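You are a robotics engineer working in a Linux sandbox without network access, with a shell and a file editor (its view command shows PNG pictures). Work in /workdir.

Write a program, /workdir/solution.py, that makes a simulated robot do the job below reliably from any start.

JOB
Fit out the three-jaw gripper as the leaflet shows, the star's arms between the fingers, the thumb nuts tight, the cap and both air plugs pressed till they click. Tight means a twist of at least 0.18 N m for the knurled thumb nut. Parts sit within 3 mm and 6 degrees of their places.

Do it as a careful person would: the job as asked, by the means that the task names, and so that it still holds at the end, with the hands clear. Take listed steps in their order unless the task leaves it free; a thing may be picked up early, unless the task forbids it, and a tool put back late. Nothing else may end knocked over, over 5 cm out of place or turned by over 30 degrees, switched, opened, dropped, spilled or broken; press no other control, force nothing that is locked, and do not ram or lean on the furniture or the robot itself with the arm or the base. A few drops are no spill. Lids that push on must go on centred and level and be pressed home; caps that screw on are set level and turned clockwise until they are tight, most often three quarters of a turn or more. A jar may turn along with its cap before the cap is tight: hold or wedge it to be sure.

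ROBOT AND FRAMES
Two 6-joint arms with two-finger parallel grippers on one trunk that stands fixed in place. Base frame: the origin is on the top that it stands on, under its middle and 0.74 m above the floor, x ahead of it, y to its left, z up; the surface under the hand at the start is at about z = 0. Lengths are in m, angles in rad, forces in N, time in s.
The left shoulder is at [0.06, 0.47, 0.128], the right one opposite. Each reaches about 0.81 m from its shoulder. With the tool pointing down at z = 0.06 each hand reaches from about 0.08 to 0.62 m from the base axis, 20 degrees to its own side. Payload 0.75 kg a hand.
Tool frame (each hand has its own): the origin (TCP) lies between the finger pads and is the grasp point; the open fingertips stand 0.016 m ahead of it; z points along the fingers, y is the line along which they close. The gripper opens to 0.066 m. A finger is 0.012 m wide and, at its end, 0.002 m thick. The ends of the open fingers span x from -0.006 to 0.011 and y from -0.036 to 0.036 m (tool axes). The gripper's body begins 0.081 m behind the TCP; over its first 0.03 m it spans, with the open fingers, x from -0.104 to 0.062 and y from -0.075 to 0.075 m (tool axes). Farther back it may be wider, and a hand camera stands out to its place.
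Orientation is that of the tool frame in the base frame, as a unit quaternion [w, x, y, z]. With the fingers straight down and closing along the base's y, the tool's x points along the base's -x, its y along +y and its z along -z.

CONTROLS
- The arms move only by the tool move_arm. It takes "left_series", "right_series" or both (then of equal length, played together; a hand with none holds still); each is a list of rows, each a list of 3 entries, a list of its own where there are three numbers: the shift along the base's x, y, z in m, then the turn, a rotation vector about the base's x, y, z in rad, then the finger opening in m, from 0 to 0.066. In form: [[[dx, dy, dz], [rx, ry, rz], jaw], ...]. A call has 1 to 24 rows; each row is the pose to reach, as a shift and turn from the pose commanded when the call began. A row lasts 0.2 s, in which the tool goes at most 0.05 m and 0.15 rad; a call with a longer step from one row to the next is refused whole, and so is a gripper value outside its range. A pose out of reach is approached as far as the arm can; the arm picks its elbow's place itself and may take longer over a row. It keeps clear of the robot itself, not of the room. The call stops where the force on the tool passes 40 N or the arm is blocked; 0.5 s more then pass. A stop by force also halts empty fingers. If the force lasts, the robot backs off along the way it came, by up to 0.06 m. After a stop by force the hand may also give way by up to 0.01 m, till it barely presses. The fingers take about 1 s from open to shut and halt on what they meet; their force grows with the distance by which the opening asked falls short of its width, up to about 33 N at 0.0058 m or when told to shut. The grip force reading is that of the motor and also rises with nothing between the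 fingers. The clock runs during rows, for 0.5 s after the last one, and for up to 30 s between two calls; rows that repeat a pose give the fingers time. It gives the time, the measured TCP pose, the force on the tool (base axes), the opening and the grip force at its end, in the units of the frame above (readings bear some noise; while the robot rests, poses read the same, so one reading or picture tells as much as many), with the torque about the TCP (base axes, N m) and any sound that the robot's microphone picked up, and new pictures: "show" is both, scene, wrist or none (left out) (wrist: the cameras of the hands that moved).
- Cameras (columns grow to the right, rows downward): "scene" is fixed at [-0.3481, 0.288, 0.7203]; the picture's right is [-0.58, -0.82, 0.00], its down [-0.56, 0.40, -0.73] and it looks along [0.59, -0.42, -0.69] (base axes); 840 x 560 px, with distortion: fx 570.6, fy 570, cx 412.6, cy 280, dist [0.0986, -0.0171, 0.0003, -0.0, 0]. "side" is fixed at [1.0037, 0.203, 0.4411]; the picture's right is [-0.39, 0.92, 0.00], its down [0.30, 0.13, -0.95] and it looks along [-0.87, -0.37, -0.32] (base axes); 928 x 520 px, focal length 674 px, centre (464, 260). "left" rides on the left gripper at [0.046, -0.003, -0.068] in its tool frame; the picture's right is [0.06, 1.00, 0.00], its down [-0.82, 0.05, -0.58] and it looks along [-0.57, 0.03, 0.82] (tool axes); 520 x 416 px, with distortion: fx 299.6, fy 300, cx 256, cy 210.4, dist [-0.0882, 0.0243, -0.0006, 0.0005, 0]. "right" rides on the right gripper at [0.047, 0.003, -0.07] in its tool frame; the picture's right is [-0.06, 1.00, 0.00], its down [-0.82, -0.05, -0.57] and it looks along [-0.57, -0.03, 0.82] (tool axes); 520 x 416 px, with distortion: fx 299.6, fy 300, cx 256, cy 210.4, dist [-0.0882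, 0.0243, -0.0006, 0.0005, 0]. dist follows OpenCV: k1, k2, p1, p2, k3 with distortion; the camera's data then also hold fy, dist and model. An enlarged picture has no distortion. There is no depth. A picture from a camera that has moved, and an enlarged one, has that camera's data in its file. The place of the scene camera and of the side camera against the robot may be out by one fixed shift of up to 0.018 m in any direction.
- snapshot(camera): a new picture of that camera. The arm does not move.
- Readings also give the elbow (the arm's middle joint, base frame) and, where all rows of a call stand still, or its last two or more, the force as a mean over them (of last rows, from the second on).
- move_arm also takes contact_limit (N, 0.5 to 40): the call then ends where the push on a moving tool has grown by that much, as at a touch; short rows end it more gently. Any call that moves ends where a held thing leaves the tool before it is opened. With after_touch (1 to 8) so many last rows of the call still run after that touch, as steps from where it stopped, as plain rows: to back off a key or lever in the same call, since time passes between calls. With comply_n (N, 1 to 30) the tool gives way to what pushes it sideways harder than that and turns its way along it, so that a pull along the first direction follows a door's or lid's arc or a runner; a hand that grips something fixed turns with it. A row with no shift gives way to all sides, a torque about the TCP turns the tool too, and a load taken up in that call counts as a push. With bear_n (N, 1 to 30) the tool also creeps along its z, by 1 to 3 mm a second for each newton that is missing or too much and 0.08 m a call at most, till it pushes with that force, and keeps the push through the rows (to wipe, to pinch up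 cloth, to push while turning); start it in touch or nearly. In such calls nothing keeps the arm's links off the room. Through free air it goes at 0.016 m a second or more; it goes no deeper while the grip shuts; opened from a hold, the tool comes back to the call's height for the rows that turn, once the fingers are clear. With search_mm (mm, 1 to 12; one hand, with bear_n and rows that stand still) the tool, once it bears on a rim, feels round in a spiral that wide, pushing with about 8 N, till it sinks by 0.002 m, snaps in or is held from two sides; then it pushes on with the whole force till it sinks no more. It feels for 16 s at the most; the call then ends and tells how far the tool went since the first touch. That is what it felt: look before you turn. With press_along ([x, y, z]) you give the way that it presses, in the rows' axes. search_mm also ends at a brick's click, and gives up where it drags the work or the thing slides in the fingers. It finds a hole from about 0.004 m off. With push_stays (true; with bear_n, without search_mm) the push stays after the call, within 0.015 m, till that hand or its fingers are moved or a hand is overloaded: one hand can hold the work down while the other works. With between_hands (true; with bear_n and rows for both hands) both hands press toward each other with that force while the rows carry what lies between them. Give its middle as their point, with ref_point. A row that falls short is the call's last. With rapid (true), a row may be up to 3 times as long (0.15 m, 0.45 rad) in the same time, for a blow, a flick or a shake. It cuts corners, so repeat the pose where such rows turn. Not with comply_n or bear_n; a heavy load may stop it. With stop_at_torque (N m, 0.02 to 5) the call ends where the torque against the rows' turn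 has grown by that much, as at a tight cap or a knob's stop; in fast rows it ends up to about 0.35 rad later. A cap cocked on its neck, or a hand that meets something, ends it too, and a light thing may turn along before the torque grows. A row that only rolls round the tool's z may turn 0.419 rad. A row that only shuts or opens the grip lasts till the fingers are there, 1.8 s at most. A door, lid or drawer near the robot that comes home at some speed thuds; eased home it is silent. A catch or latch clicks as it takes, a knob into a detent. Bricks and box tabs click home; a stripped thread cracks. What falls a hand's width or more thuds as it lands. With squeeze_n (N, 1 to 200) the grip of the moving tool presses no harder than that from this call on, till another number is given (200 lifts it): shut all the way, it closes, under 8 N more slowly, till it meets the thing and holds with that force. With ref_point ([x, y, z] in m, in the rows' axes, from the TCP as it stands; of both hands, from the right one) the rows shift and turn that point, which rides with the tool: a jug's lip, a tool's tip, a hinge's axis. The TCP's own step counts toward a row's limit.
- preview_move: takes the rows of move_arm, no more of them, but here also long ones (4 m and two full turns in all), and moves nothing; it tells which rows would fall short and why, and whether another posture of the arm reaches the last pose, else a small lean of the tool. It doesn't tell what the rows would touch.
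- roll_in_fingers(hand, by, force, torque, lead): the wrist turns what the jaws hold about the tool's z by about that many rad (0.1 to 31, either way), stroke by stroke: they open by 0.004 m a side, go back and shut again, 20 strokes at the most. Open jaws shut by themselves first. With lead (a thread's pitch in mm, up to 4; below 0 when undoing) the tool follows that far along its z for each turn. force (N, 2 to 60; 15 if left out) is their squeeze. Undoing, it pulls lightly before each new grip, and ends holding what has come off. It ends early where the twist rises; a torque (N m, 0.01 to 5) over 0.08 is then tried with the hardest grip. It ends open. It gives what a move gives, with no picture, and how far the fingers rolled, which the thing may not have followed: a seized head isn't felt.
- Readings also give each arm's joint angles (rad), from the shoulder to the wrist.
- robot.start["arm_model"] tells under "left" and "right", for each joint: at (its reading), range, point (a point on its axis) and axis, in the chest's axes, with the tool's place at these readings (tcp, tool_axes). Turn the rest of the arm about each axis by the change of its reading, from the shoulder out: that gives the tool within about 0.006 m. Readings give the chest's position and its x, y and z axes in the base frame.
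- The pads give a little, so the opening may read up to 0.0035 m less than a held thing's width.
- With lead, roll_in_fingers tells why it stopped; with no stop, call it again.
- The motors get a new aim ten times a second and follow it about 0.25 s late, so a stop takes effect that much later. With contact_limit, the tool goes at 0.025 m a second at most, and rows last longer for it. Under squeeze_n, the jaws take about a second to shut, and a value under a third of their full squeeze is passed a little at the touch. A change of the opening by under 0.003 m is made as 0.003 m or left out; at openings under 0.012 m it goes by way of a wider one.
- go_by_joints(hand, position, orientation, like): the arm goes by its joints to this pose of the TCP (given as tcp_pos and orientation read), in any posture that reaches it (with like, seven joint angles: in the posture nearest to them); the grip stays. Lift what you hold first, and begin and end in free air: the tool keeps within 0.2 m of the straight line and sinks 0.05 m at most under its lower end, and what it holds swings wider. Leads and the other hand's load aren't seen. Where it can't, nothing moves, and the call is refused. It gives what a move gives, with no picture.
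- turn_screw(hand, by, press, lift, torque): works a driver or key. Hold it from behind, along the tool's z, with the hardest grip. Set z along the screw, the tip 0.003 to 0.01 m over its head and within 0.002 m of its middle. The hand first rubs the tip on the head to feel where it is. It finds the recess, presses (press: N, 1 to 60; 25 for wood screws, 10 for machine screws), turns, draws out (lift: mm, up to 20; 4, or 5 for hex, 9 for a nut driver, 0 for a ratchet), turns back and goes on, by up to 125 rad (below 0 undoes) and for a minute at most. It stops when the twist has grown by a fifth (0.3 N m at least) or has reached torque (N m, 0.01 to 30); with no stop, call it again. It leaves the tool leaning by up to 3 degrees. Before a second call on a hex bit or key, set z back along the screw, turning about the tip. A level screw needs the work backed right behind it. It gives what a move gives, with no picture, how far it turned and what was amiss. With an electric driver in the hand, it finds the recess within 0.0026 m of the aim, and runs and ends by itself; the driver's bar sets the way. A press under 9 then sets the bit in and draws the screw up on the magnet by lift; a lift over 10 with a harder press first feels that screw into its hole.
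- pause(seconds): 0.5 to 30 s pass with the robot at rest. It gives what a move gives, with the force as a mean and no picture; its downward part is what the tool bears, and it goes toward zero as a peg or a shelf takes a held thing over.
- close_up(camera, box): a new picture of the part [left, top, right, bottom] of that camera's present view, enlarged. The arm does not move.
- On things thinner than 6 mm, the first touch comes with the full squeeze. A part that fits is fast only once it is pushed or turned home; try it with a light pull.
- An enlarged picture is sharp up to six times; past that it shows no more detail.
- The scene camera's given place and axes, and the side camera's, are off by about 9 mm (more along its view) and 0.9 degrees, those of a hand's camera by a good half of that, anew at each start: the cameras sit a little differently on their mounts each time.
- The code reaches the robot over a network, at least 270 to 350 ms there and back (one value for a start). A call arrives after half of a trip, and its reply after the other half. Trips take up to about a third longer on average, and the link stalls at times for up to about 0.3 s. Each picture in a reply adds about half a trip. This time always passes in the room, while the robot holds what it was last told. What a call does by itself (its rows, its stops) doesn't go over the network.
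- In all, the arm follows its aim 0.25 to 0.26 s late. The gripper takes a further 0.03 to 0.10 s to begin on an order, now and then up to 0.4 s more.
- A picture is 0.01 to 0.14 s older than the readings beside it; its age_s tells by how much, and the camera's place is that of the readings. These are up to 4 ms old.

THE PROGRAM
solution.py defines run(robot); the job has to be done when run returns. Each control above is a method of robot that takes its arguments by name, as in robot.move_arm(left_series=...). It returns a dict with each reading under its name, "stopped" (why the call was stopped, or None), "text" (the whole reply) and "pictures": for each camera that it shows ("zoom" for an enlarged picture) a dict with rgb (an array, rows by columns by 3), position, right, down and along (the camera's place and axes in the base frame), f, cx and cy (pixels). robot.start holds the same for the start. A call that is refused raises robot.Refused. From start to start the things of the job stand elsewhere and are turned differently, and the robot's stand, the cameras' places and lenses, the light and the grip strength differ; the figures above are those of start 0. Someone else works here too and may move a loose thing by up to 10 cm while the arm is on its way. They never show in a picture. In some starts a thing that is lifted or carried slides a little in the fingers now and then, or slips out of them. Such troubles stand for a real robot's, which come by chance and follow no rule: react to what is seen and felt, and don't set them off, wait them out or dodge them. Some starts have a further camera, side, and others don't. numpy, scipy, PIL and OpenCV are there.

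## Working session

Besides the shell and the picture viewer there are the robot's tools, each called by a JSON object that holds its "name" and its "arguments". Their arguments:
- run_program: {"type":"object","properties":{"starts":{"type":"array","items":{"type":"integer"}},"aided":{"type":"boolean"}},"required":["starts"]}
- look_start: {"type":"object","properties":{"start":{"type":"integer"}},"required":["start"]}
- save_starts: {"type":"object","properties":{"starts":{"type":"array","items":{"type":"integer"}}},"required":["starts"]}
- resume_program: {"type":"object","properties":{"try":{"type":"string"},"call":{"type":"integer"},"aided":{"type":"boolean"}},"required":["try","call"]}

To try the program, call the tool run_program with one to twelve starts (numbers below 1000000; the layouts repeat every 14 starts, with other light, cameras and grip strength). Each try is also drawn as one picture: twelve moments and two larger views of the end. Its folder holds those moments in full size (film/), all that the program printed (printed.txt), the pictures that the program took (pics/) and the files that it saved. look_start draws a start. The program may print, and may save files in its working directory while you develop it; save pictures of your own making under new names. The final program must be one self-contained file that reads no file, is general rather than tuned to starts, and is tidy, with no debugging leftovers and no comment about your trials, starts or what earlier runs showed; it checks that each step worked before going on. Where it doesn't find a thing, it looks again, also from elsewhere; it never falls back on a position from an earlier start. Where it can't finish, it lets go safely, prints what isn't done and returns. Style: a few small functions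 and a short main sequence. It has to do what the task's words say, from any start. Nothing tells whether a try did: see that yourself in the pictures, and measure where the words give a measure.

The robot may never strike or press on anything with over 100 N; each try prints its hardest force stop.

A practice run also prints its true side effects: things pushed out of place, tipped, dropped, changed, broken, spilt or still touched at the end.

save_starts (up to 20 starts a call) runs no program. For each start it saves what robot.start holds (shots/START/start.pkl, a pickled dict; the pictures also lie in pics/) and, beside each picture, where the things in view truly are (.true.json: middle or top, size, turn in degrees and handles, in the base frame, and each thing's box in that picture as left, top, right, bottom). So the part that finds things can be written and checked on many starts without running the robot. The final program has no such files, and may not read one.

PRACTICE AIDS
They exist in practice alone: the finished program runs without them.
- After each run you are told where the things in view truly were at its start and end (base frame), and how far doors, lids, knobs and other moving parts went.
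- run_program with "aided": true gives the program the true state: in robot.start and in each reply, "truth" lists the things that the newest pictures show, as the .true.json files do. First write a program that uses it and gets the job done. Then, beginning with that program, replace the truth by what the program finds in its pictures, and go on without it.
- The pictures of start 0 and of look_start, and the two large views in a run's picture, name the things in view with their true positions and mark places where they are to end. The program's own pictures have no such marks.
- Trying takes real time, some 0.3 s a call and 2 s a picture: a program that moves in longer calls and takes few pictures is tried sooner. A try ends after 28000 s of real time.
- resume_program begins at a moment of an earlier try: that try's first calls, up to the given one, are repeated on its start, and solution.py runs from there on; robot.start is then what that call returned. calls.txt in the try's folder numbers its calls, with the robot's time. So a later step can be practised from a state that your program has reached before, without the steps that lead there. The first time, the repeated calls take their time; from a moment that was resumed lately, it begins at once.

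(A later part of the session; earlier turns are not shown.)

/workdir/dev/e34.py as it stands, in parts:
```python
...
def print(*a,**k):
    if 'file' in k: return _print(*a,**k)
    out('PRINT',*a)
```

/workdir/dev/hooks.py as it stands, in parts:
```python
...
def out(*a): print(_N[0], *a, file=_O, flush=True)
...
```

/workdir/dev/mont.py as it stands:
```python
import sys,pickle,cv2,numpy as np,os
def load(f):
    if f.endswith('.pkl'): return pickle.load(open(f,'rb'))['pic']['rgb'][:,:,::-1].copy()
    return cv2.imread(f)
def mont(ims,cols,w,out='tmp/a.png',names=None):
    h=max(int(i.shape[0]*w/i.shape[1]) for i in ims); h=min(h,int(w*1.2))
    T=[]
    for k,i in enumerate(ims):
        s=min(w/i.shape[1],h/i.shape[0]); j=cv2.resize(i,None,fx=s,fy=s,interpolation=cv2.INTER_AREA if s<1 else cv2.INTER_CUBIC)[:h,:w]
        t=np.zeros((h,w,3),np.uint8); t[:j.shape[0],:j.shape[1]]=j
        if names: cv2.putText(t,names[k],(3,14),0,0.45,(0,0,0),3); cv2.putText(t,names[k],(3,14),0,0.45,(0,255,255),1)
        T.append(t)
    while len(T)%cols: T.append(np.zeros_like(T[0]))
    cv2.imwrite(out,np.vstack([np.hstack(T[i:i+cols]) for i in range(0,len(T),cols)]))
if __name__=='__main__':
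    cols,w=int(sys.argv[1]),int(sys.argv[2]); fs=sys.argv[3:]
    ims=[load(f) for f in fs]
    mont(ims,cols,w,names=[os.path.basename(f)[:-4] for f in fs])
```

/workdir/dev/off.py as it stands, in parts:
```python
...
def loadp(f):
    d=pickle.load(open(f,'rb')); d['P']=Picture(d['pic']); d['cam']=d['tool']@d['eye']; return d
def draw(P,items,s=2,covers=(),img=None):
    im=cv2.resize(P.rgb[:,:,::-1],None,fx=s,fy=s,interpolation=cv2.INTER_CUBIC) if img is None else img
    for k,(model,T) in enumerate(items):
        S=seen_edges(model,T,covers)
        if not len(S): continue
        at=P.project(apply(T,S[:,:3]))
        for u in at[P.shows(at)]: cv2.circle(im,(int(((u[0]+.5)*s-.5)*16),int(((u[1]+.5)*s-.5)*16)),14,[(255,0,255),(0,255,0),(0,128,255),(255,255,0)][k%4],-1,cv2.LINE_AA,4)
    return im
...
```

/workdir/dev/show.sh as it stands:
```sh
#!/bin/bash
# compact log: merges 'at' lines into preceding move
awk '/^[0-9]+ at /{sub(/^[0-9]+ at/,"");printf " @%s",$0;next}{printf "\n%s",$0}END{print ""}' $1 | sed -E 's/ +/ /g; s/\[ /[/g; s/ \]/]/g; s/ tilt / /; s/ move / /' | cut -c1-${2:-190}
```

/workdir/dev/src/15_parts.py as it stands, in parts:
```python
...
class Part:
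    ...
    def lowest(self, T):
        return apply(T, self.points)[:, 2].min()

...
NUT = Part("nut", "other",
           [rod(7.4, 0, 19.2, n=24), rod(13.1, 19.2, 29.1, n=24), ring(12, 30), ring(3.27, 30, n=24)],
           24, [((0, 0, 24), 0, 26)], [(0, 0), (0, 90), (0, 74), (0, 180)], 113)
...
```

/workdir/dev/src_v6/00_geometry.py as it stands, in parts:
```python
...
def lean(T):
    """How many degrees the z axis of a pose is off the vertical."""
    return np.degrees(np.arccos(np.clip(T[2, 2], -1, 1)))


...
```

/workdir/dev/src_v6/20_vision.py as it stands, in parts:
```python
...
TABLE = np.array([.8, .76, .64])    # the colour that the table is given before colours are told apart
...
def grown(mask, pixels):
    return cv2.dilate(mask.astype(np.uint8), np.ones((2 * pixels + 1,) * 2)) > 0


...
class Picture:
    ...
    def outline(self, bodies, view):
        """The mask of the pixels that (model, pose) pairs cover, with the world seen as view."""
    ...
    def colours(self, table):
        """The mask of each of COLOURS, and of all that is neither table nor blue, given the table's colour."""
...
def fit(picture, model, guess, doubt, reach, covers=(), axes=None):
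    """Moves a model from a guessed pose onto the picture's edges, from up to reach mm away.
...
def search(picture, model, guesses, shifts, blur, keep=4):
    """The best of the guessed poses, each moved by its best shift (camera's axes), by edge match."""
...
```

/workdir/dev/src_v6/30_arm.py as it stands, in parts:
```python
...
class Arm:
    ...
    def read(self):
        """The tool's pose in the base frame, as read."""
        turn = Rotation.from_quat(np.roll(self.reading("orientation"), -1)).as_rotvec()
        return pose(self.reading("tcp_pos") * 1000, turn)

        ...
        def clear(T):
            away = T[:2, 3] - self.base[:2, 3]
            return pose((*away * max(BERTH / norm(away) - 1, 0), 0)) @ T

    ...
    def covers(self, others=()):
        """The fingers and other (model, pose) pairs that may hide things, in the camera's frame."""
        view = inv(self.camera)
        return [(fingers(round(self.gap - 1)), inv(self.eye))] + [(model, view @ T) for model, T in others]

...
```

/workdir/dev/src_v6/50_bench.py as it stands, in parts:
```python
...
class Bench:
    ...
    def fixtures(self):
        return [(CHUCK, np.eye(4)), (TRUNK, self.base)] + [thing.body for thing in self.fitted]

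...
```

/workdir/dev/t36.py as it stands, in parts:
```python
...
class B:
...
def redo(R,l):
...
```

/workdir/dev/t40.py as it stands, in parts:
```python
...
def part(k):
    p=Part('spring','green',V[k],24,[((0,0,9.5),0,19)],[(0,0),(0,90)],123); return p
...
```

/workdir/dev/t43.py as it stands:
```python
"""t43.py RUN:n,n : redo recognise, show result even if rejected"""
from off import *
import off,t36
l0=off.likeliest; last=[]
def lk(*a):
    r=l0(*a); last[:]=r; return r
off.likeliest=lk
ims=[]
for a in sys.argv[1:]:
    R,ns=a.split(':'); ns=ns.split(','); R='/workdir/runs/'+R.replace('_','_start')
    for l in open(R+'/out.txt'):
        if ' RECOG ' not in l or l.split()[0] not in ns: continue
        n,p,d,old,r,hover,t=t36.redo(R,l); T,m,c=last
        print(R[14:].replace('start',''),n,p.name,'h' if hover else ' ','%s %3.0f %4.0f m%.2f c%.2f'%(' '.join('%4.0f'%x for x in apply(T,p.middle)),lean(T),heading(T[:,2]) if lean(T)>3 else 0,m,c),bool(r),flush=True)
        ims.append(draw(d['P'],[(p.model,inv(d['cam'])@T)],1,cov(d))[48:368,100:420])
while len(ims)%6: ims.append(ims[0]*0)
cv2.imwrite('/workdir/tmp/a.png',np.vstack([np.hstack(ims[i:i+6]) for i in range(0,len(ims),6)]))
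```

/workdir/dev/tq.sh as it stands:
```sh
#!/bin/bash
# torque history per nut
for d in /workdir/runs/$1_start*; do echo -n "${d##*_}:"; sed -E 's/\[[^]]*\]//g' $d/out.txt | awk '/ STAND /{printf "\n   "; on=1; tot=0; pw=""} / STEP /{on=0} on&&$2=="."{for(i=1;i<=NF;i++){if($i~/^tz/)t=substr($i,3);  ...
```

View /workdir/tmp/a.png

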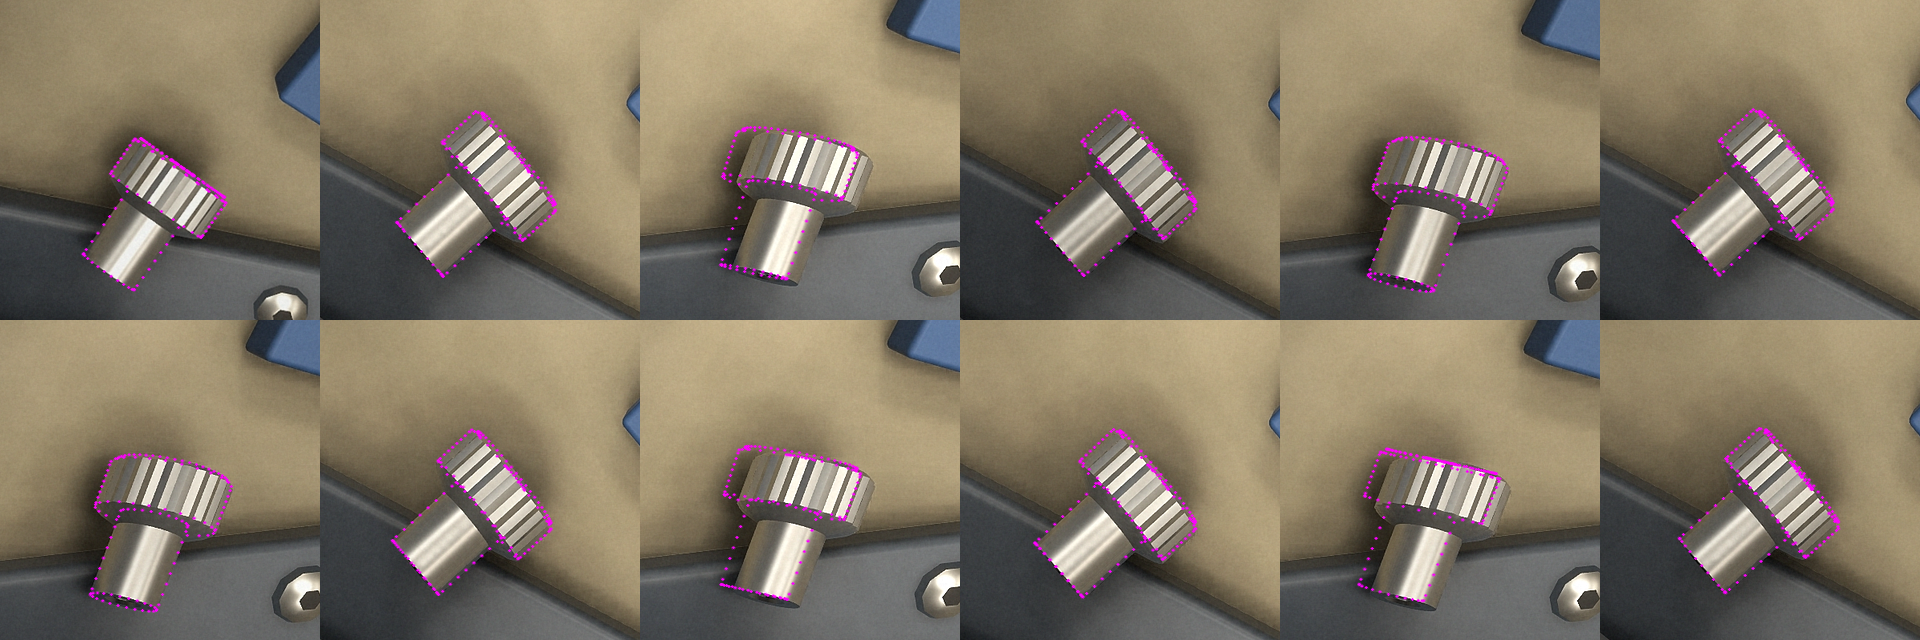

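```bash
cd /workdir/dev; cat > t55.py <<'EOF'
from off import *
ims=[]
for n in (719,583,589):
    d=loadp(f'/workdir/runs/026_start64/p{n:04d}.pkl'); im=d['P'].rgb[:,:,::-1]
    ims.append(cv2.resize(im[70:350,120:400],None,fx=2.2,fy=2.2,interpolation=cv2.INTER_CUBIC) if n!=589 else cv2.resize(im[:,52:468],(616,616),interpolation=cv2.INTER_CUBIC))
cv2.imwrite('/workdir/tmp/a.png',np.hstack(ims))
EOF
python3 t55.py
```

```text
(no output)
```

View /workdir/tmp/a.png

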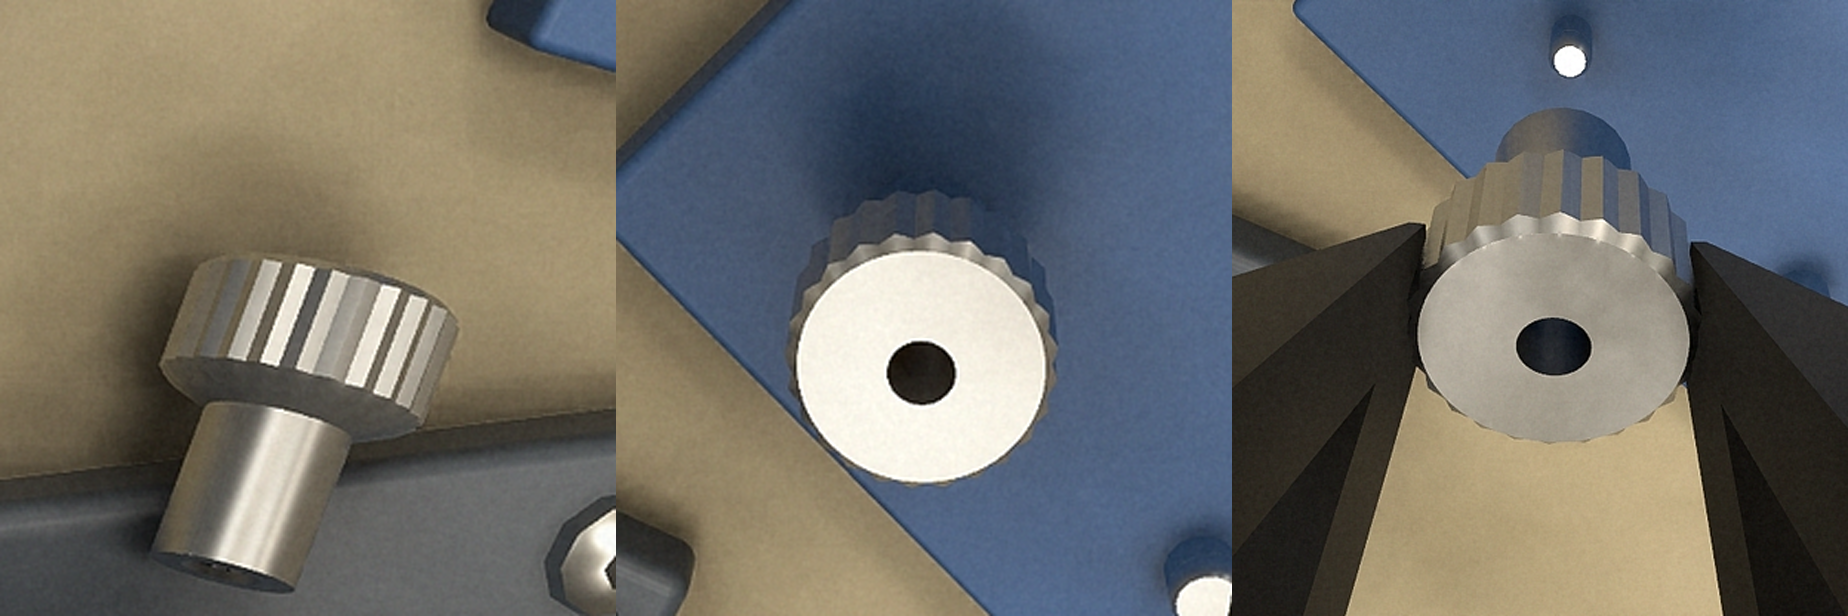

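```bash
cd /workdir/dev; cat > t56.py <<'EOF'
"""cache of nut candidates: tmp/nuts.pkl"""
from off import *
import off,t36,re
from multiprocessing import Pool
def lk(arm,picture,part,tries,reach,bodies,axes):
    cov=arm.covers(bodies); C.clear()
    for g,dbt,f in tries:
        T,m=fit(picture,part.model,g,dbt,reach,cov,axes); C.append((T,m,f))
    return np.eye(4),0,0
C=[]; off.likeliest=lk
def job(a):
    R,l=a
    try: n,p,d,old,r,hover,t=t36.redo(R,l)
    except Exception as e: return None
    at=np.array(re.search(r'\[([^]]*)\]',l)[1].split(),float)
    return dict(R=R,n=n,old=old,hover=hover,at=at,C=list(C))
if __name__=='__main__':
    J=[]
    for R in sorted(glob.glob('/workdir/runs/02[1-9]_start*')):
        seen=[]
        for l in open(R+'/out.txt'):
            if ' RECOG nut' not in l: continue
            at=np.array(re.search(r'\[([^]]*)\]',l)[1].split(),float); key=('None' in l,'array' in l)
            odd=' lean 0 ' not in l
            if not odd and R[14:17]!='021' and R[-1] not in '01': continue
            if sum(k==key and norm(a-at)<6 for k,a in seen)>=(3 if odd else 1): continue
            seen.append((key,at)); J.append((R,l))
    print(len(J),flush=True)
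    with Pool(2) as p: o=[x for x in p.map(job,J) if x]
    pickle.dump(o,open('/workdir/tmp/nuts.pkl','wb'))
EOF
time OMP_NUM_THREADS=1 python3 t56.py
```

```text
477
Still running in the background as job /tmp/bash_jobs.1000/a40d08a6aa34 (pid 9174).
```

```bash
cd /workdir; dev/tq.sh 026 | head -24 | cut -c1-330; grep -B4 -A14 "not down on" runs/026_start54/out.txt | cut -c1-170; dev/show.sh runs/026_start57/out.txt 210 | grep -B9 "met something" 
```

```text
start54:
    S@3.6 0.30 0.33 0.39 0;
    S@6.1 0.21 0.20 0.18 0.16 0; S@6.1 0.31 0.30 0.28 0.31 0;
    S@3.6 0.16 0.19 0.23 0.30 0; S@3.6 0.21 0.22 0.25 0.26 0; S@3.6 0.12 0.21 0.21 0.24 0; S@3.6 0.01 0.09 0.10 0.17 0; S@3.6 0.03 0.06 0.19 0.22 0; S@3.6 0.12 0.16 0.16 0.24 0;
    S@-0.0 0.18 0.08 0.09 0.11 0; S@-0.0 0.06 0.09 0.16 0.17 0; S@-0.0 0.10 0.09 0.12 0.21 0; S@-0.0 0.10 0.14 0.14 0.28 0;
start55:
    S@3.6 0.33 0.33 0.39 0;
    S@5.9 0.14 0.22 0.30 0.34 0;
    S@3.6 0.16 0.21 0.10 0.11 0; S@3.6 0.23 0.23 0.20 0.08 0; S@3.6 0.27 0.22 0.22 0.08 0;
start56:
    S@3.7 0.25 0.25 0.23 0.18 0; S@3.7 0.27 0.29 0.25 0.21 0; S@3.7 0.13 0.05 0.11 0.21 0; S@3.7 0.26 0.28 0.21 0.19 0;
    S@3.6 0.04 0.16 0.28 0.32 0; 0.25
    S@3.6 0.22 0.28 0.31 0.37 0; 0.24
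start57:
    S@4.1 0.00 0.12 0.20 0.24 0; S@4.1 0.11 0.11 0.18 0.26 0; S@4.1 0.03 0.06 0.11 0.19 0; S@4.1 0.17 0.07 0.17 0.19 0; S@4.1 0.03 0.06 0.06 0.16 0; S@4.1 0.01 0.14 0.17 0.25 0; 0.18
    S@3.6 0.13 0.12 0.08 0.07 0; S@3.6 0.22 0.18 0.04 0.06 0; S@3.6 0.14 0.16 0.13 0.14 0; S@3.6 0.23 0.27 0.15 0.15 0;
    S@3.6 0.39 0;
start58:
    S@3.6 0.19 0.26 0.30 0.40 0;
    S@6.1 0.08 0.09 0.25 0.31 0; S@6.1 0.04 0.08 0.18 0.23 0; S@6.1 0.12 0.19 0.19 0.17 0; S@6.1 0.16 0.18 0.18 0.22 0; S@6.1 0.15 0.06 0.17 0.25 0;
    S@3.8 0.23 0.25 0.16 0.12 0; S@3.8 0.23 0.25 0.17 0.20 0; S@3.8 0.27 0.23 0.10 0.07 0;
start59:
    S@3.6 0.20 0.26 0.39 0;
    S@6.1 0.33 0.31 0.27 0.27 0;
728 TIGHTEN 0.24
729    . r 1 t1366 [ 35.1 -58.7 133.2] [0.2 0.1] F [1.8 5.3 1. ] tz0.04 w-142 gap 42.3  
730    . r 8 t1368 [ 34.7 -57.4 179.2] [0.2 0.5] F [-0.7 -0.1 -5. ] tz0.00 w-142 gap 42.3  
731 SIGHT nut 0.52 0.43 [-2.5 -2.8 -0.7] [-1.2  0.6  0.1]
731 PRINT Trying again: the nut is not down on its finger.
732    . r 24 t1375 [ 24.3 -23.4 223.6] [0.5 0.2] F [ -2.9 -15.9  -7.9] tz0.06 w-39 gap 66.1  
733    . r 10 t1378 [ 19.3  -9.2 218.6] [ 0.8 -1.7] F [ -3.2 -18.4  -8.9] tz0.06 w-2 gap 66.1  
734    . r 0 t1379 [ 19.5  -8.6 216.3] [ 0.7 -2. ] F [-0.7 -0.3  2.8] tz-0.02 w-2 gap 66.1  
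735 trim [0.71] [-0.4 -0.4  0.5] [0.2 0.2 0.2]
736 SIGHT nut 0.61 0.0 [ 0.5 -1.  -5.5] [-1.5 -1.2 -0. ]
738    . r 18 t1386 [ 33.6 -58.5 157.4] [-0.7 -2.6] F [ 2.7 15.   2.9] tz-0.05 w-12 gap 37.0  
739    . r 0 t1387 [ 33.5 -58.8 155.5] [-0.7 -2.8] F [-0.6 -3.8  1.1] tz0.05 w-12 gap 37.0  
740 trim [0.56] [ 1.4 -1.3 -0.7] [ 0.1 -0.3 -0.2]
741    . r 2 t1389 [ 34.6 -58.1 145.5] [-0.4 -1.8] F [ 1.9 11.6  2.8] tz-0.01 w-12 gap 37.0  
742    . r 3 t1390 [ 34.9 -58.7 147.5] [-0.1 -1.2] F [ 2.9 14.   1.7] tz-0.01 w-12 gap 37.0  
743    . r 2 t1392 [ 34.1 -60.3 155.6] [-0.  -0.3] F [ 3.3 12.9  2.8] tz-0.02 w-12 gap 37.0  
744    . r 3 t1394 [ 34.3 -59.9 144.1] [0.2 0.2] F [ 1.9 11.1  2.4] tz-0.04 w-12 gap 37.0  
745    . r 2 t1395 [ 34.3 -60.1 138.7] [0.1 0.5] F [2.1 9.9 2.1] tz0.02 w-12 gap 37.0  
746    . r 1 t1396 [ 34.6 -59.6 137.3] [0.3 0.8] F [1.5 7.8 2.8] tz-0.01 w-12 gap 37.0  
168 SIGHT star 0.62 0.59 [-0.4 -1. -4.5] [-0.2 -1.2 -0.6]
168 STEP cap [0. 0. 112.] wall 599 cpu 70
170 PLAN cap cpu 4 ('right', 'tilt 10/10', 'from', '[165.3 210.4 7.6] lean 0 yaw 120', 'to', '[0. 0. 112.4] lean 0 yaw 135')
171 . r 24 t390 [136.8 145. 193.] [-9. 4.7] F [-12. -12.6 -6.3] tz-0.03 w-39 gap 34.1 
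172 . r 14 t394 [169.6 201.5 79.5] [-5. 8.1] F [2.6 3.6 2.8] tz0.06 w-20 gap 34.1 
173 RECOG cap [167. 210. 15.] [166.2 208.7 12.5] lean 0 yaw 120 [0.79, 0.79, 0.79, 0.79, 0.6, 0.6, 0.16, 0.6, 0.6, 0.3, 0.3, 0.44, 0.43, 0.79, 0.79] (array([0.9, -1.7, 5.]), array([0., 0., 0.]))
174 . r 2 t399 [169.2 207.1 54.8] [-4.9 8.7] F [2.8 2.1 3.5] tz0.05 w-20 gap 34.1 
175 . r 4 t400 [166.7 209.4 37.] [-5. 8.3] F [-1.1 -1.7 7.4] tz0.14 w-20 gap 34.1 
176 . r 1 t401 [166.4 211.1 36.8] [-5.1 9.] F [6.3 5.8 17.] tz0.18 w-20 gap 34.3 
176 PRINT Trying again: the fingers met something beside the cap.
```

```bash
cd /workdir/dev; cat > t57.py <<'EOF'
from off import *
import t36
D=pickle.load(open('/workdir/tmp/nuts.pkl','rb'))
def masks(P,table,px):
    glare = table > 250
    rgb = P.rgb / np.maximum(table, glare * TABLE * table[2] / TABLE[2])
    rgb = np.maximum(rgb, glare * (P.rgb > 250).cumprod(-1) * rgb[..., 2:])
    hsv = cv2.cvtColor(cv2.GaussianBlur(np.float32(rgb * TABLE), (0, 0), .7), cv2.COLOR_RGB2HSV)
    M=P.colours(table); h,s,v=hsv.transpose(2,0,1)
    g=np.sqrt((P.slopes[0]**2+P.slopes[1]**2).sum(2))
    o={'old':M['other']}
    o['bright']=M['other']&~grown(v<.5,1)
    o['pale']=(s<.14)&(v>.5)
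    for th in (6,10):
        e=(g>th+2*P.noise).astype(np.uint8); k=np.ones((int(2*px)+1,)*2,np.uint8)
        o[f'tex{th}']=cv2.morphologyEx(cv2.morphologyEx(e,cv2.MORPH_CLOSE,k),cv2.MORPH_OPEN,k)>0
        o[f'u{th}']=o[f'tex{th}']|o['bright']
    return o
rows=[];ims=[]
for x in D:
    d=loadp(f"{x['R']}/p{x['n']:04d}.pkl"); P=d['P']; B=t36.B(d)
    px=P.focal[0]/norm(x['C'][0][0][:3,3]); M=masks(P,d['table'],px); x['F']=[]
    known=P.outline(B.fixtures(),inv(d['cam']))
    for T,m,f in x['C']:
        body=P.outline([(NUT.model,T)],np.eye(4)); border=grown(body,int(4*px))&~body; W=d['cam']@T
        c={k:max((v&body).sum()/(body.sum()+1)-(v&border).sum()/(border.sum()+1),0) for k,v in M.items()}
        x['F'].append(dict(W=W,m=m,f=f,low=NUT.lowest(W),c=c))
    if x['R'].endswith('64') and x['n'] in (601,645,650,600,612,628) or (x['old'] and x['old'][1]>20 and len(ims)<3):
        ims.append(np.vstack([cv2.resize(a,None,fx=.4,fy=.4,interpolation=cv2.INTER_AREA) for a in [P.rgb[:,:,::-1]]+[np.dstack([M[k]*np.uint8(255)]*3) for k in ('old','bright','tex6','tex10')]]))
pickle.dump(D,open('/workdir/tmp/nuts2.pkl','wb')); cv2.imwrite('/workdir/tmp/a.png',np.hstack(ims))
EOF
time python3 t57.py
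```

```text
real	0m51.266s
user	0m49.649s
sys	0m1.956s
```

View /workdir/tmp/a.png

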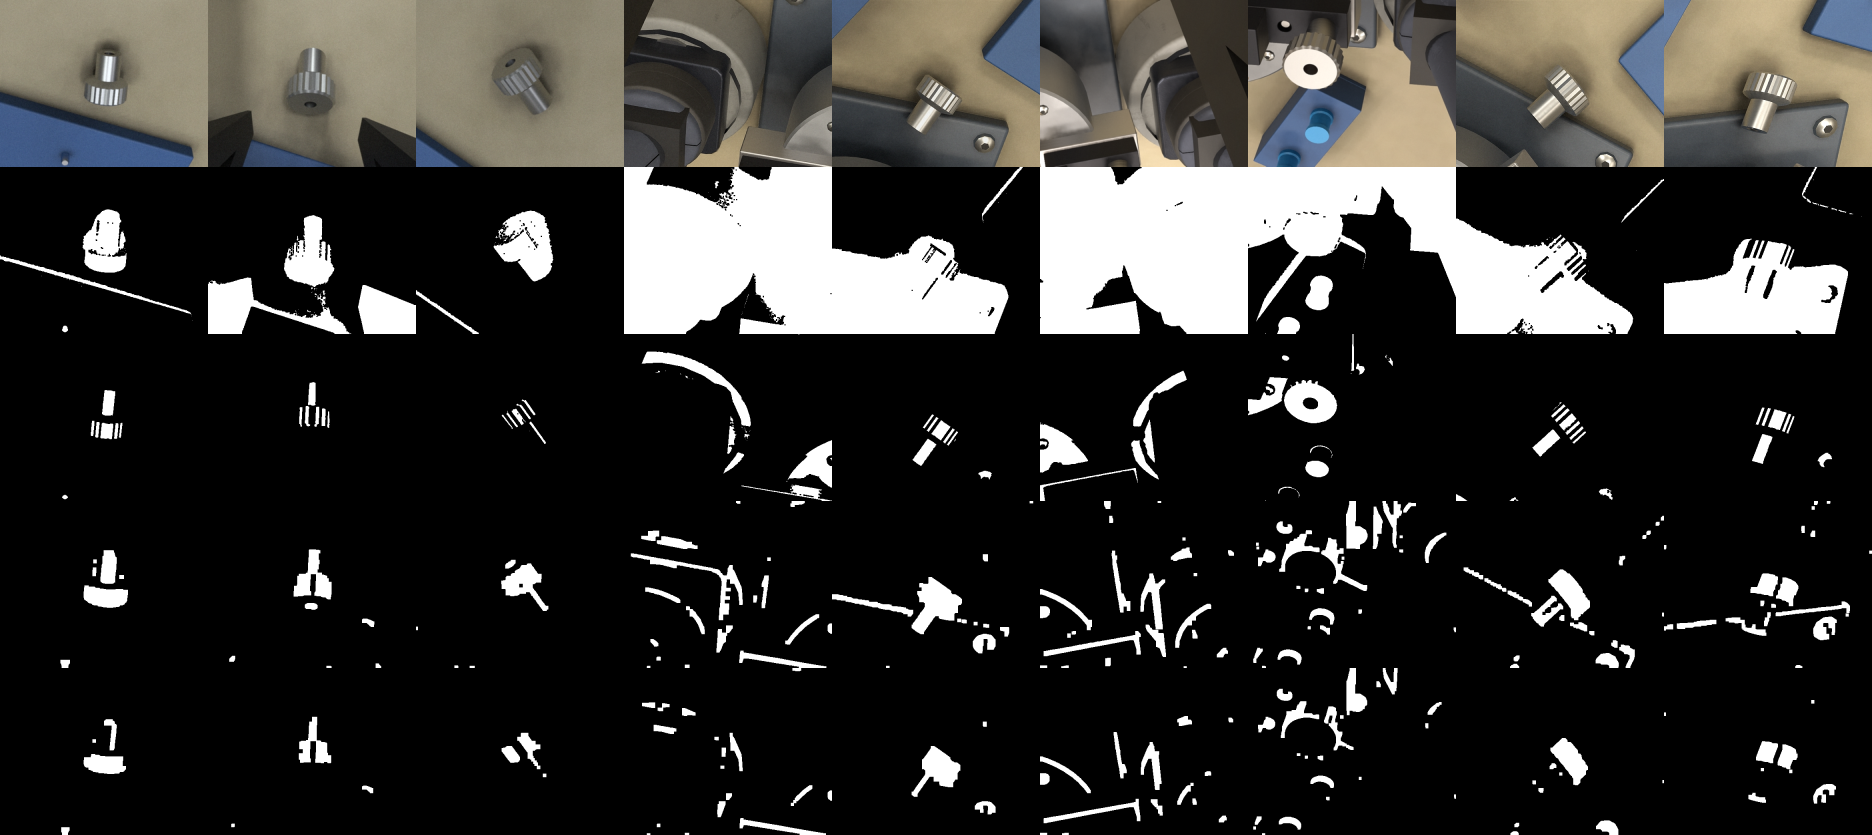

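```bash
cd /workdir/dev; python3 - <<'EOF'
s=open('t57.py').read()
a=s.index("    o['pale']"); b=s.index("    return o")
s=s[:a]+"""    o['b3']=grown(o['bright'],3); o['b5']=grown(o['bright'],5)
    o['v6']=grown(M['other']&~grown(v<.6,1),4)
    o['raw']=grown(~M['table']&~M['blue']&(v>.55),3)
    o['white']=grown((s<.2)&(v>.62)&~M['table'],4)
"""+s[b:]
s=s.replace("('old','bright','tex6','tex10')","('b3','b5','raw','white')")
open('t57.py','w').write(s)
EOF
python3 t57.py; cat > t58.py <<'EOF'
from off import *
D=pickle.load(open('/workdir/tmp/nuts2.pkl','rb'))
def pick(x,cf):
    b=max(x['F'],key=lambda F:F['f']*F['m']*(cf(F['c'])+.4)**2/(1+(min(F['low'],0)/10)**2)); c=cf(b['c'])
    return b,c,b['m']*(c+.3*x['hover'])
for keys in (['old'],['old','bright'],['old','b3'],['old','b5'],['old','v6'],['old','raw'],['old','white']):
    cf=lambda c:max(c[k] for k in keys); un=[]; ch=[]
    for x in D:
        b,c,s=pick(x,cf); tag=f"{x['R'][15:].replace('start','')}:{x['n']}{'h'*x['hover']}"
        if x['old'] is None: un.append((s,f"{tag}@{x['at'][0]:.0f},{x['at'][1]:.0f} m{b['m']:.2f}c{c:.2f}"))
        elif abs(lean(b['W'])-x['old'][1])>8 or s<.17: ch.append(f"{tag} {x['old'][1]:.0f}>{lean(b['W']):.0f} {s:.2f}")
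    un.sort(reverse=True); print(keys,len(un),'changed',ch); print('   ','; '.join(f'{s:.2f} {t}' for s,t in un[:14]))
EOF
python3 t58.py
```

```text
Traceback (most recent call last):
  File "/workdir/dev/t58.py", line 9, in <module>
    b,c,s=pick(x,cf); tag=f"{x['R'][15:].replace('start','')}:{x['n']}{'h'*x['hover']}"
                                                                       ~~~^~~~~~~~~~~
TypeError: can't multiply sequence by non-int of type 'numpy.bool'
```

```bash
cd /workdir/dev; sed -i "s/'h'\*x\['hover'\]/'h'*int(x['hover'])/" t58.py; python3 t58.py
```

```text
['old'] 373 changed ['21_39:629 9>115 0.25']
    0.28 21_28:741h@-11,325 m0.38c0.42; 0.25 21_39:757@5,-126 m0.68c0.37; 0.25 21_39:821@6,-127 m0.68c0.37; 0.24 21_28:854@56,-126 m0.63c0.37; 0.24 21_28:787@56,-125 m0.63c0.37; 0.23 21_28:719@55,-125 m0.63c0.37; 0.23 21_39:695@7,-127 m0.61c0.37; 0.18 21_32:43@42,-129 m0.54c0.34; 0.17 21_28:589@1,272 m0.32c0.53; 0.17 21_29:726@86,356 m0.38c0.43; 0.16 22_51:60@163,210 m0.31c0.51; 0.15 21_38:1024@88,123 m0.45c0.34; 0.15 21_38:773@12,106 m0.43c0.34; 0.15 22_42:60@110,118 m0.27c0.54
['old', 'bright'] 373 changed ['21_39:629 9>115 0.25']
    0.28 21_28:741h@-11,325 m0.38c0.42; 0.25 21_39:757@5,-126 m0.68c0.37; 0.25 21_39:821@6,-127 m0.68c0.37; 0.24 21_28:854@56,-126 m0.63c0.37; 0.24 21_28:787@56,-125 m0.63c0.37; 0.23 21_28:719@55,-125 m0.63c0.37; 0.23 21_39:695@7,-127 m0.61c0.37; 0.18 21_32:43@42,-129 m0.54c0.34; 0.17 21_28:589@1,272 m0.32c0.53; 0.17 21_29:726@86,356 m0.38c0.43; 0.16 21_39:602@-29,110 m0.48c0.34; 0.16 22_51:60@163,210 m0.31c0.51; 0.16 26_64:601@34,105 m0.50c0.31; 0.15 21_38:1024@88,123 m0.45c0.34
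['old', 'b3'] 373 changed ['21_39:629 9>115 0.25']
    0.28 21_28:741h@-11,325 m0.38c0.42; 0.27 26_64:601@34,105 m0.50c0.54; 0.26 21_39:602@-29,110 m0.48c0.54; 0.25 21_39:757@5,-126 m0.68c0.37; 0.25 21_39:821@6,-127 m0.68c0.37; 0.24 21_28:854@56,-126 m0.63c0.37; 0.24 21_28:787@56,-125 m0.63c0.37; 0.23 21_28:719@55,-125 m0.63c0.37; 0.23 21_39:695@7,-127 m0.61c0.37; 0.22 21_39:661@-28,116 m0.47c0.48; 0.22 21_39:787@-28,116 m0.45c0.49; 0.21 26_64:650@33,103 m0.44c0.47; 0.20 21_39:1050@-30,105 m0.52c0.39; 0.19 21_39:728@-23,105 m0.33c0.58
['old', 'b5'] 373 changed ['21_39:629 9>115 0.25']
    0.32 26_64:601@34,105 m0.50c0.64; 0.30 21_39:602@-29,110 m0.48c0.62; 0.28 21_28:741h@-11,325 m0.38c0.42; 0.26 21_39:661@-28,116 m0.47c0.55; 0.26 21_39:1050@-30,105 m0.52c0.49; 0.25 21_39:757@5,-126 m0.68c0.37; 0.25 21_39:787@-28,116 m0.45c0.56; 0.25 21_39:821@6,-127 m0.68c0.37; 0.25 26_64:650@33,103 m0.44c0.56; 0.24 21_28:854@56,-126 m0.63c0.37; 0.24 21_28:787@56,-125 m0.63c0.37; 0.23 21_28:719@55,-125 m0.63c0.37; 0.23 21_39:695@7,-127 m0.61c0.37; 0.22 21_39:728@-23,105 m0.33c0.67
['old', 'v6'] 373 changed ['21_39:629 9>115 0.25']
    0.28 26_64:601@34,105 m0.50c0.56; 0.28 21_28:741h@-11,325 m0.38c0.42; 0.26 21_39:602@-29,110 m0.48c0.53; 0.25 21_39:757@5,-126 m0.68c0.37; 0.25 21_39:821@6,-127 m0.68c0.37; 0.24 21_28:854@56,-126 m0.63c0.37; 0.24 21_28:787@56,-125 m0.63c0.37; 0.23 21_39:1050@-30,105 m0.52c0.44; 0.23 21_28:719@55,-125 m0.63c0.37; 0.23 21_39:695@7,-127 m0.61c0.37; 0.22 26_64:650@33,103 m0.44c0.50; 0.22 21_39:661@-28,116 m0.47c0.47; 0.21 21_39:787@-28,116 m0.45c0.48; 0.19 21_39:728@-23,105 m0.33c0.58
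['old', 'raw'] 373 changed ['21_39:629 9>115 0.25']
    0.29 26_64:601@34,105 m0.50c0.58; 0.28 21_39:602@-29,110 m0.48c0.58; 0.28 21_28:741h@-11,325 m0.38c0.42; 0.27 21_39:1050@-30,105 m0.52c0.51; 0.25 21_39:757@5,-126 m0.68c0.37; 0.25 21_39:821@6,-127 m0.68c0.37; 0.24 21_28:854@56,-126 m0.63c0.37; 0.24 21_28:787@56,-125 m0.63c0.37; 0.24 21_39:661@-28,116 m0.47c0.50; 0.23 21_28:719@55,-125 m0.63c0.37; 0.23 21_39:787@-28,116 m0.45c0.52; 0.23 26_64:650@33,103 m0.44c0.52; 0.23 21_39:695@7,-127 m0.61c0.37; 0.20 21_39:728@-23,105 m0.33c0.60
['old', 'white'] 373 changed ['21_39:629 9>115 0.25']
    0.30 26_64:601@34,105 m0.50c0.61; 0.29 21_39:1050@-30,105 m0.52c0.55; 0.28 21_39:602@-29,110 m0.48c0.57; 0.28 21_28:741h@-11,325 m0.38c0.42; 0.25 21_39:757@5,-126 m0.68c0.37; 0.25 21_39:821@6,-127 m0.68c0.37; 0.24 26_64:650@33,103 m0.44c0.54; 0.24 21_28:854@56,-126 m0.63c0.37; 0.24 21_28:787@56,-125 m0.63c0.37; 0.24 21_39:661@-28,116 m0.47c0.50; 0.23 21_28:719@55,-125 m0.63c0.37; 0.23 21_39:787@-28,116 m0.45c0.52; 0.23 21_39:695@7,-127 m0.61c0.37; 0.20 21_39:728@-23,105 m0.33c0.62
```

```bash
cd /workdir/dev; python3 t43.py 021_39:757,629 021_28:854,589,741 021_32:43 021_29:726 022_51:60 021_38:1024,773 022_42:60
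```

```text
021_39 629 nut    -10 -149   18 115 -160 m0.68 c0.37 True
021_39 757 nut    -12 -145   18 115 -160 m0.68 c0.38 True
021_28 589 nut      5  272   12  74   -6 m0.32 c0.53 False
021_28 741 nut h   -8  325   12  74 -135 m0.38 c0.42 True
021_28 854 nut     66 -147   20 110 -115 m0.63 c0.37 True
021_32 43 nut     44 -148   19 114  -42 m0.54 c0.34 True
021_29 726 nut     87  350   15  74  -85 m0.38 c0.42 False
022_51 60 nut    145  188   25 148  -34 m0.31 c0.51 False
021_38 773 nut     12   97   20 121  -87 m0.43 c0.34 False
021_38 1024 nut     63  141   16  90  -19 m0.45 c0.34 False
022_42 60 nut     99  119   21 132   -9 m0.27 c0.54 False
```

View /workdir/tmp/a.png

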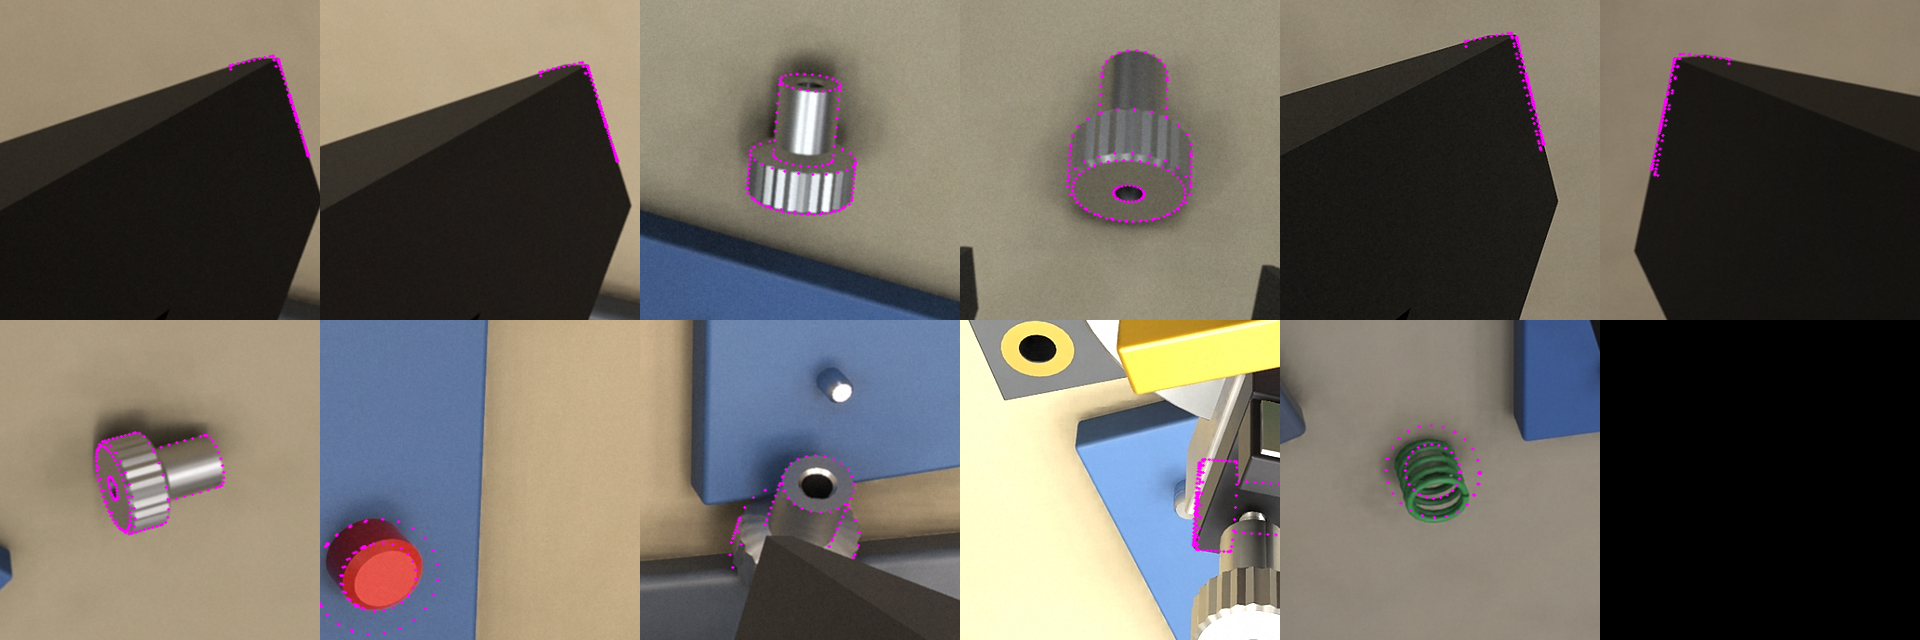

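```bash
cd /workdir/dev; python3 - <<'EOF'
s=open('t57.py').read()
a=s.index("    o['b3']"); b=s.index("    return o")
s=s[:a]+"""    grey=M['other']&~grown(M['green']|M['red']|M['cyan']|M['yellow']&(s>.45),3)
    o['grey']=grey; o['g5']=grown(grey&~grown(v<.5,1),5)
    o['grey2']=~grown(M['table']|M['blue'],1)&(s<.3)
    o['g2']=grown((s<.12)&(v>.55),5)
    o['g3']=grown((s<.2)&(v>.55)&~M['table'],4)
    o['g4']=grown((s<.1)&(v>.5),6)
"""+s[b:]
s=s.replace("('b3','b5','raw','white')","('grey','g5','grey2','g2')").replace("x['F']=[]","x['F']=[]; hand=P.outline(B.arm.covers(),np.eye(4)); M={k:v&~hand for k,v in M.items()}")
open('t57.py','w').write(s)
EOF
python3 t57.py; cat > t58.py <<'EOF'
from off import *
D=pickle.load(open('/workdir/tmp/nuts2.pkl','rb'))
def pick(x,cf):
    b=max(x['F'],key=lambda F:F['f']*F['m']*(cf(F['c'])+.4)**2/(1+(min(F['low'],0)/10)**2)); c=cf(b['c'])
    return b,c,b['m']*(c+.3*x['hover'])
for keys in (['old'],['grey','g5'],['grey2','g2'],['grey2','g3'],['grey2','g4'],['grey','g4']):
    cf=lambda c:max(c[k] for k in keys); un=[]; ch=[]; tr=[]
    for x in D:
        b,c,s=pick(x,cf); tag=f"{x['R'][15:].replace('start','')}:{x['n']}{'h'*int(x['hover'])}"
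        if x['old'] is None: un.append((s,f"{tag}@{x['at'][0]:.0f},{x['at'][1]:.0f}",x,b))
        elif abs(lean(b['W'])-x['old'][1])>8 or s<.17: ch.append(f"{tag} {x['old'][1]:.0f}>{lean(b['W']):.0f} {s:.2f}")
        elif not x['hover']: tr.append(s)
    un.sort(key=lambda u:-u[0]); print(keys,len(un),'changed',ch,np.sort(tr)[:8]); print('   ',' '.join(f'{s*100:.0f}' for s,*t in un[:36]))
    if keys==sys.argv[1:]:
        ims=[]
        for s,t,x,b in un[:36]:
            d=loadp(f"{x['R']}/p{x['n']:04d}.pkl"); im=draw(d['P'],[(NUT.model,inv(d['cam'])@b['W'])],1,cov(d))[48:368,100:420]; im=cv2.resize(im,(200,200),interpolation=cv2.INTER_AREA); cv2.putText(im,'%.2f %s'%(s,t.split('@')[0]),(3,14),0,.5,(0,0,255),1); ims.append(im)
        cv2.imwrite('/workdir/tmp/a.png',np.vstack([np.hstack(ims[i:i+9]) for i in range(0,36,9)]))
EOF
python3 t58.py grey g5
```

```text
['old'] 373 changed ['21_39:629 9>115 0.00'] [0.18 0.19 0.21 0.21 0.22 0.22 0.23 0.28]
    28 17 17 16 15 15 14 14 14 14 14 13 13 13 13 13 12 12 12 12 12 12 12 11 11 11 11 11 11 11 11 11 11 10 10 10
['grey', 'g5'] 373 changed ['21_39:629 9>115 0.00'] [0.18 0.19 0.21 0.22 0.23 0.23 0.24 0.28]
    32 30 28 26 25 23 22 22 22 22 22 21 21 20 19 18 17 17 15 15 14 13 13 13 13 13 12 12 11 11 11 11 11 11 11 11
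['grey2', 'g2'] 373 changed ['21_39:629 9>115 0.00'] [0.18 0.19 0.21 0.21 0.23 0.25 0.25 0.28]
    34 33 31 28 27 24 23 23 22 22 21 21 20 19 18 18 18 16 16 16 15 15 14 13 13 13 13 13 12 12 12 11 11 11 11 11
['grey2', 'g3'] 373 changed ['21_39:629 9>115 0.00'] [0.18 0.19 0.21 0.21 0.22 0.24 0.25 0.28]
    31 30 29 28 25 23 22 21 21 21 20 20 19 18 17 17 16 15 15 15 15 14 13 13 13 12 12 12 12 11 11 11 11 11 11 11
['grey2', 'g4'] 373 changed ['21_39:629 9>115 0.00'] [0.18 0.19 0.21 0.23 0.25 0.25 0.26 0.28]
    37 33 33 29 28 25 25 25 24 24 24 23 22 22 21 20 19 19 19 17 15 15 15 15 15 14 13 13 13 12 12 11 11 11 11 11
['grey', 'g4'] 373 changed ['21_39:629 9>115 0.00'] [0.18 0.19 0.22 0.23 0.23 0.25 0.26 0.28]
    37 33 33 29 28 25 25 25 24 24 24 23 22 22 21 20 19 19 19 17 15 15 15 15 15 14 13 13 13 12 11 11 11 11 11 11
```

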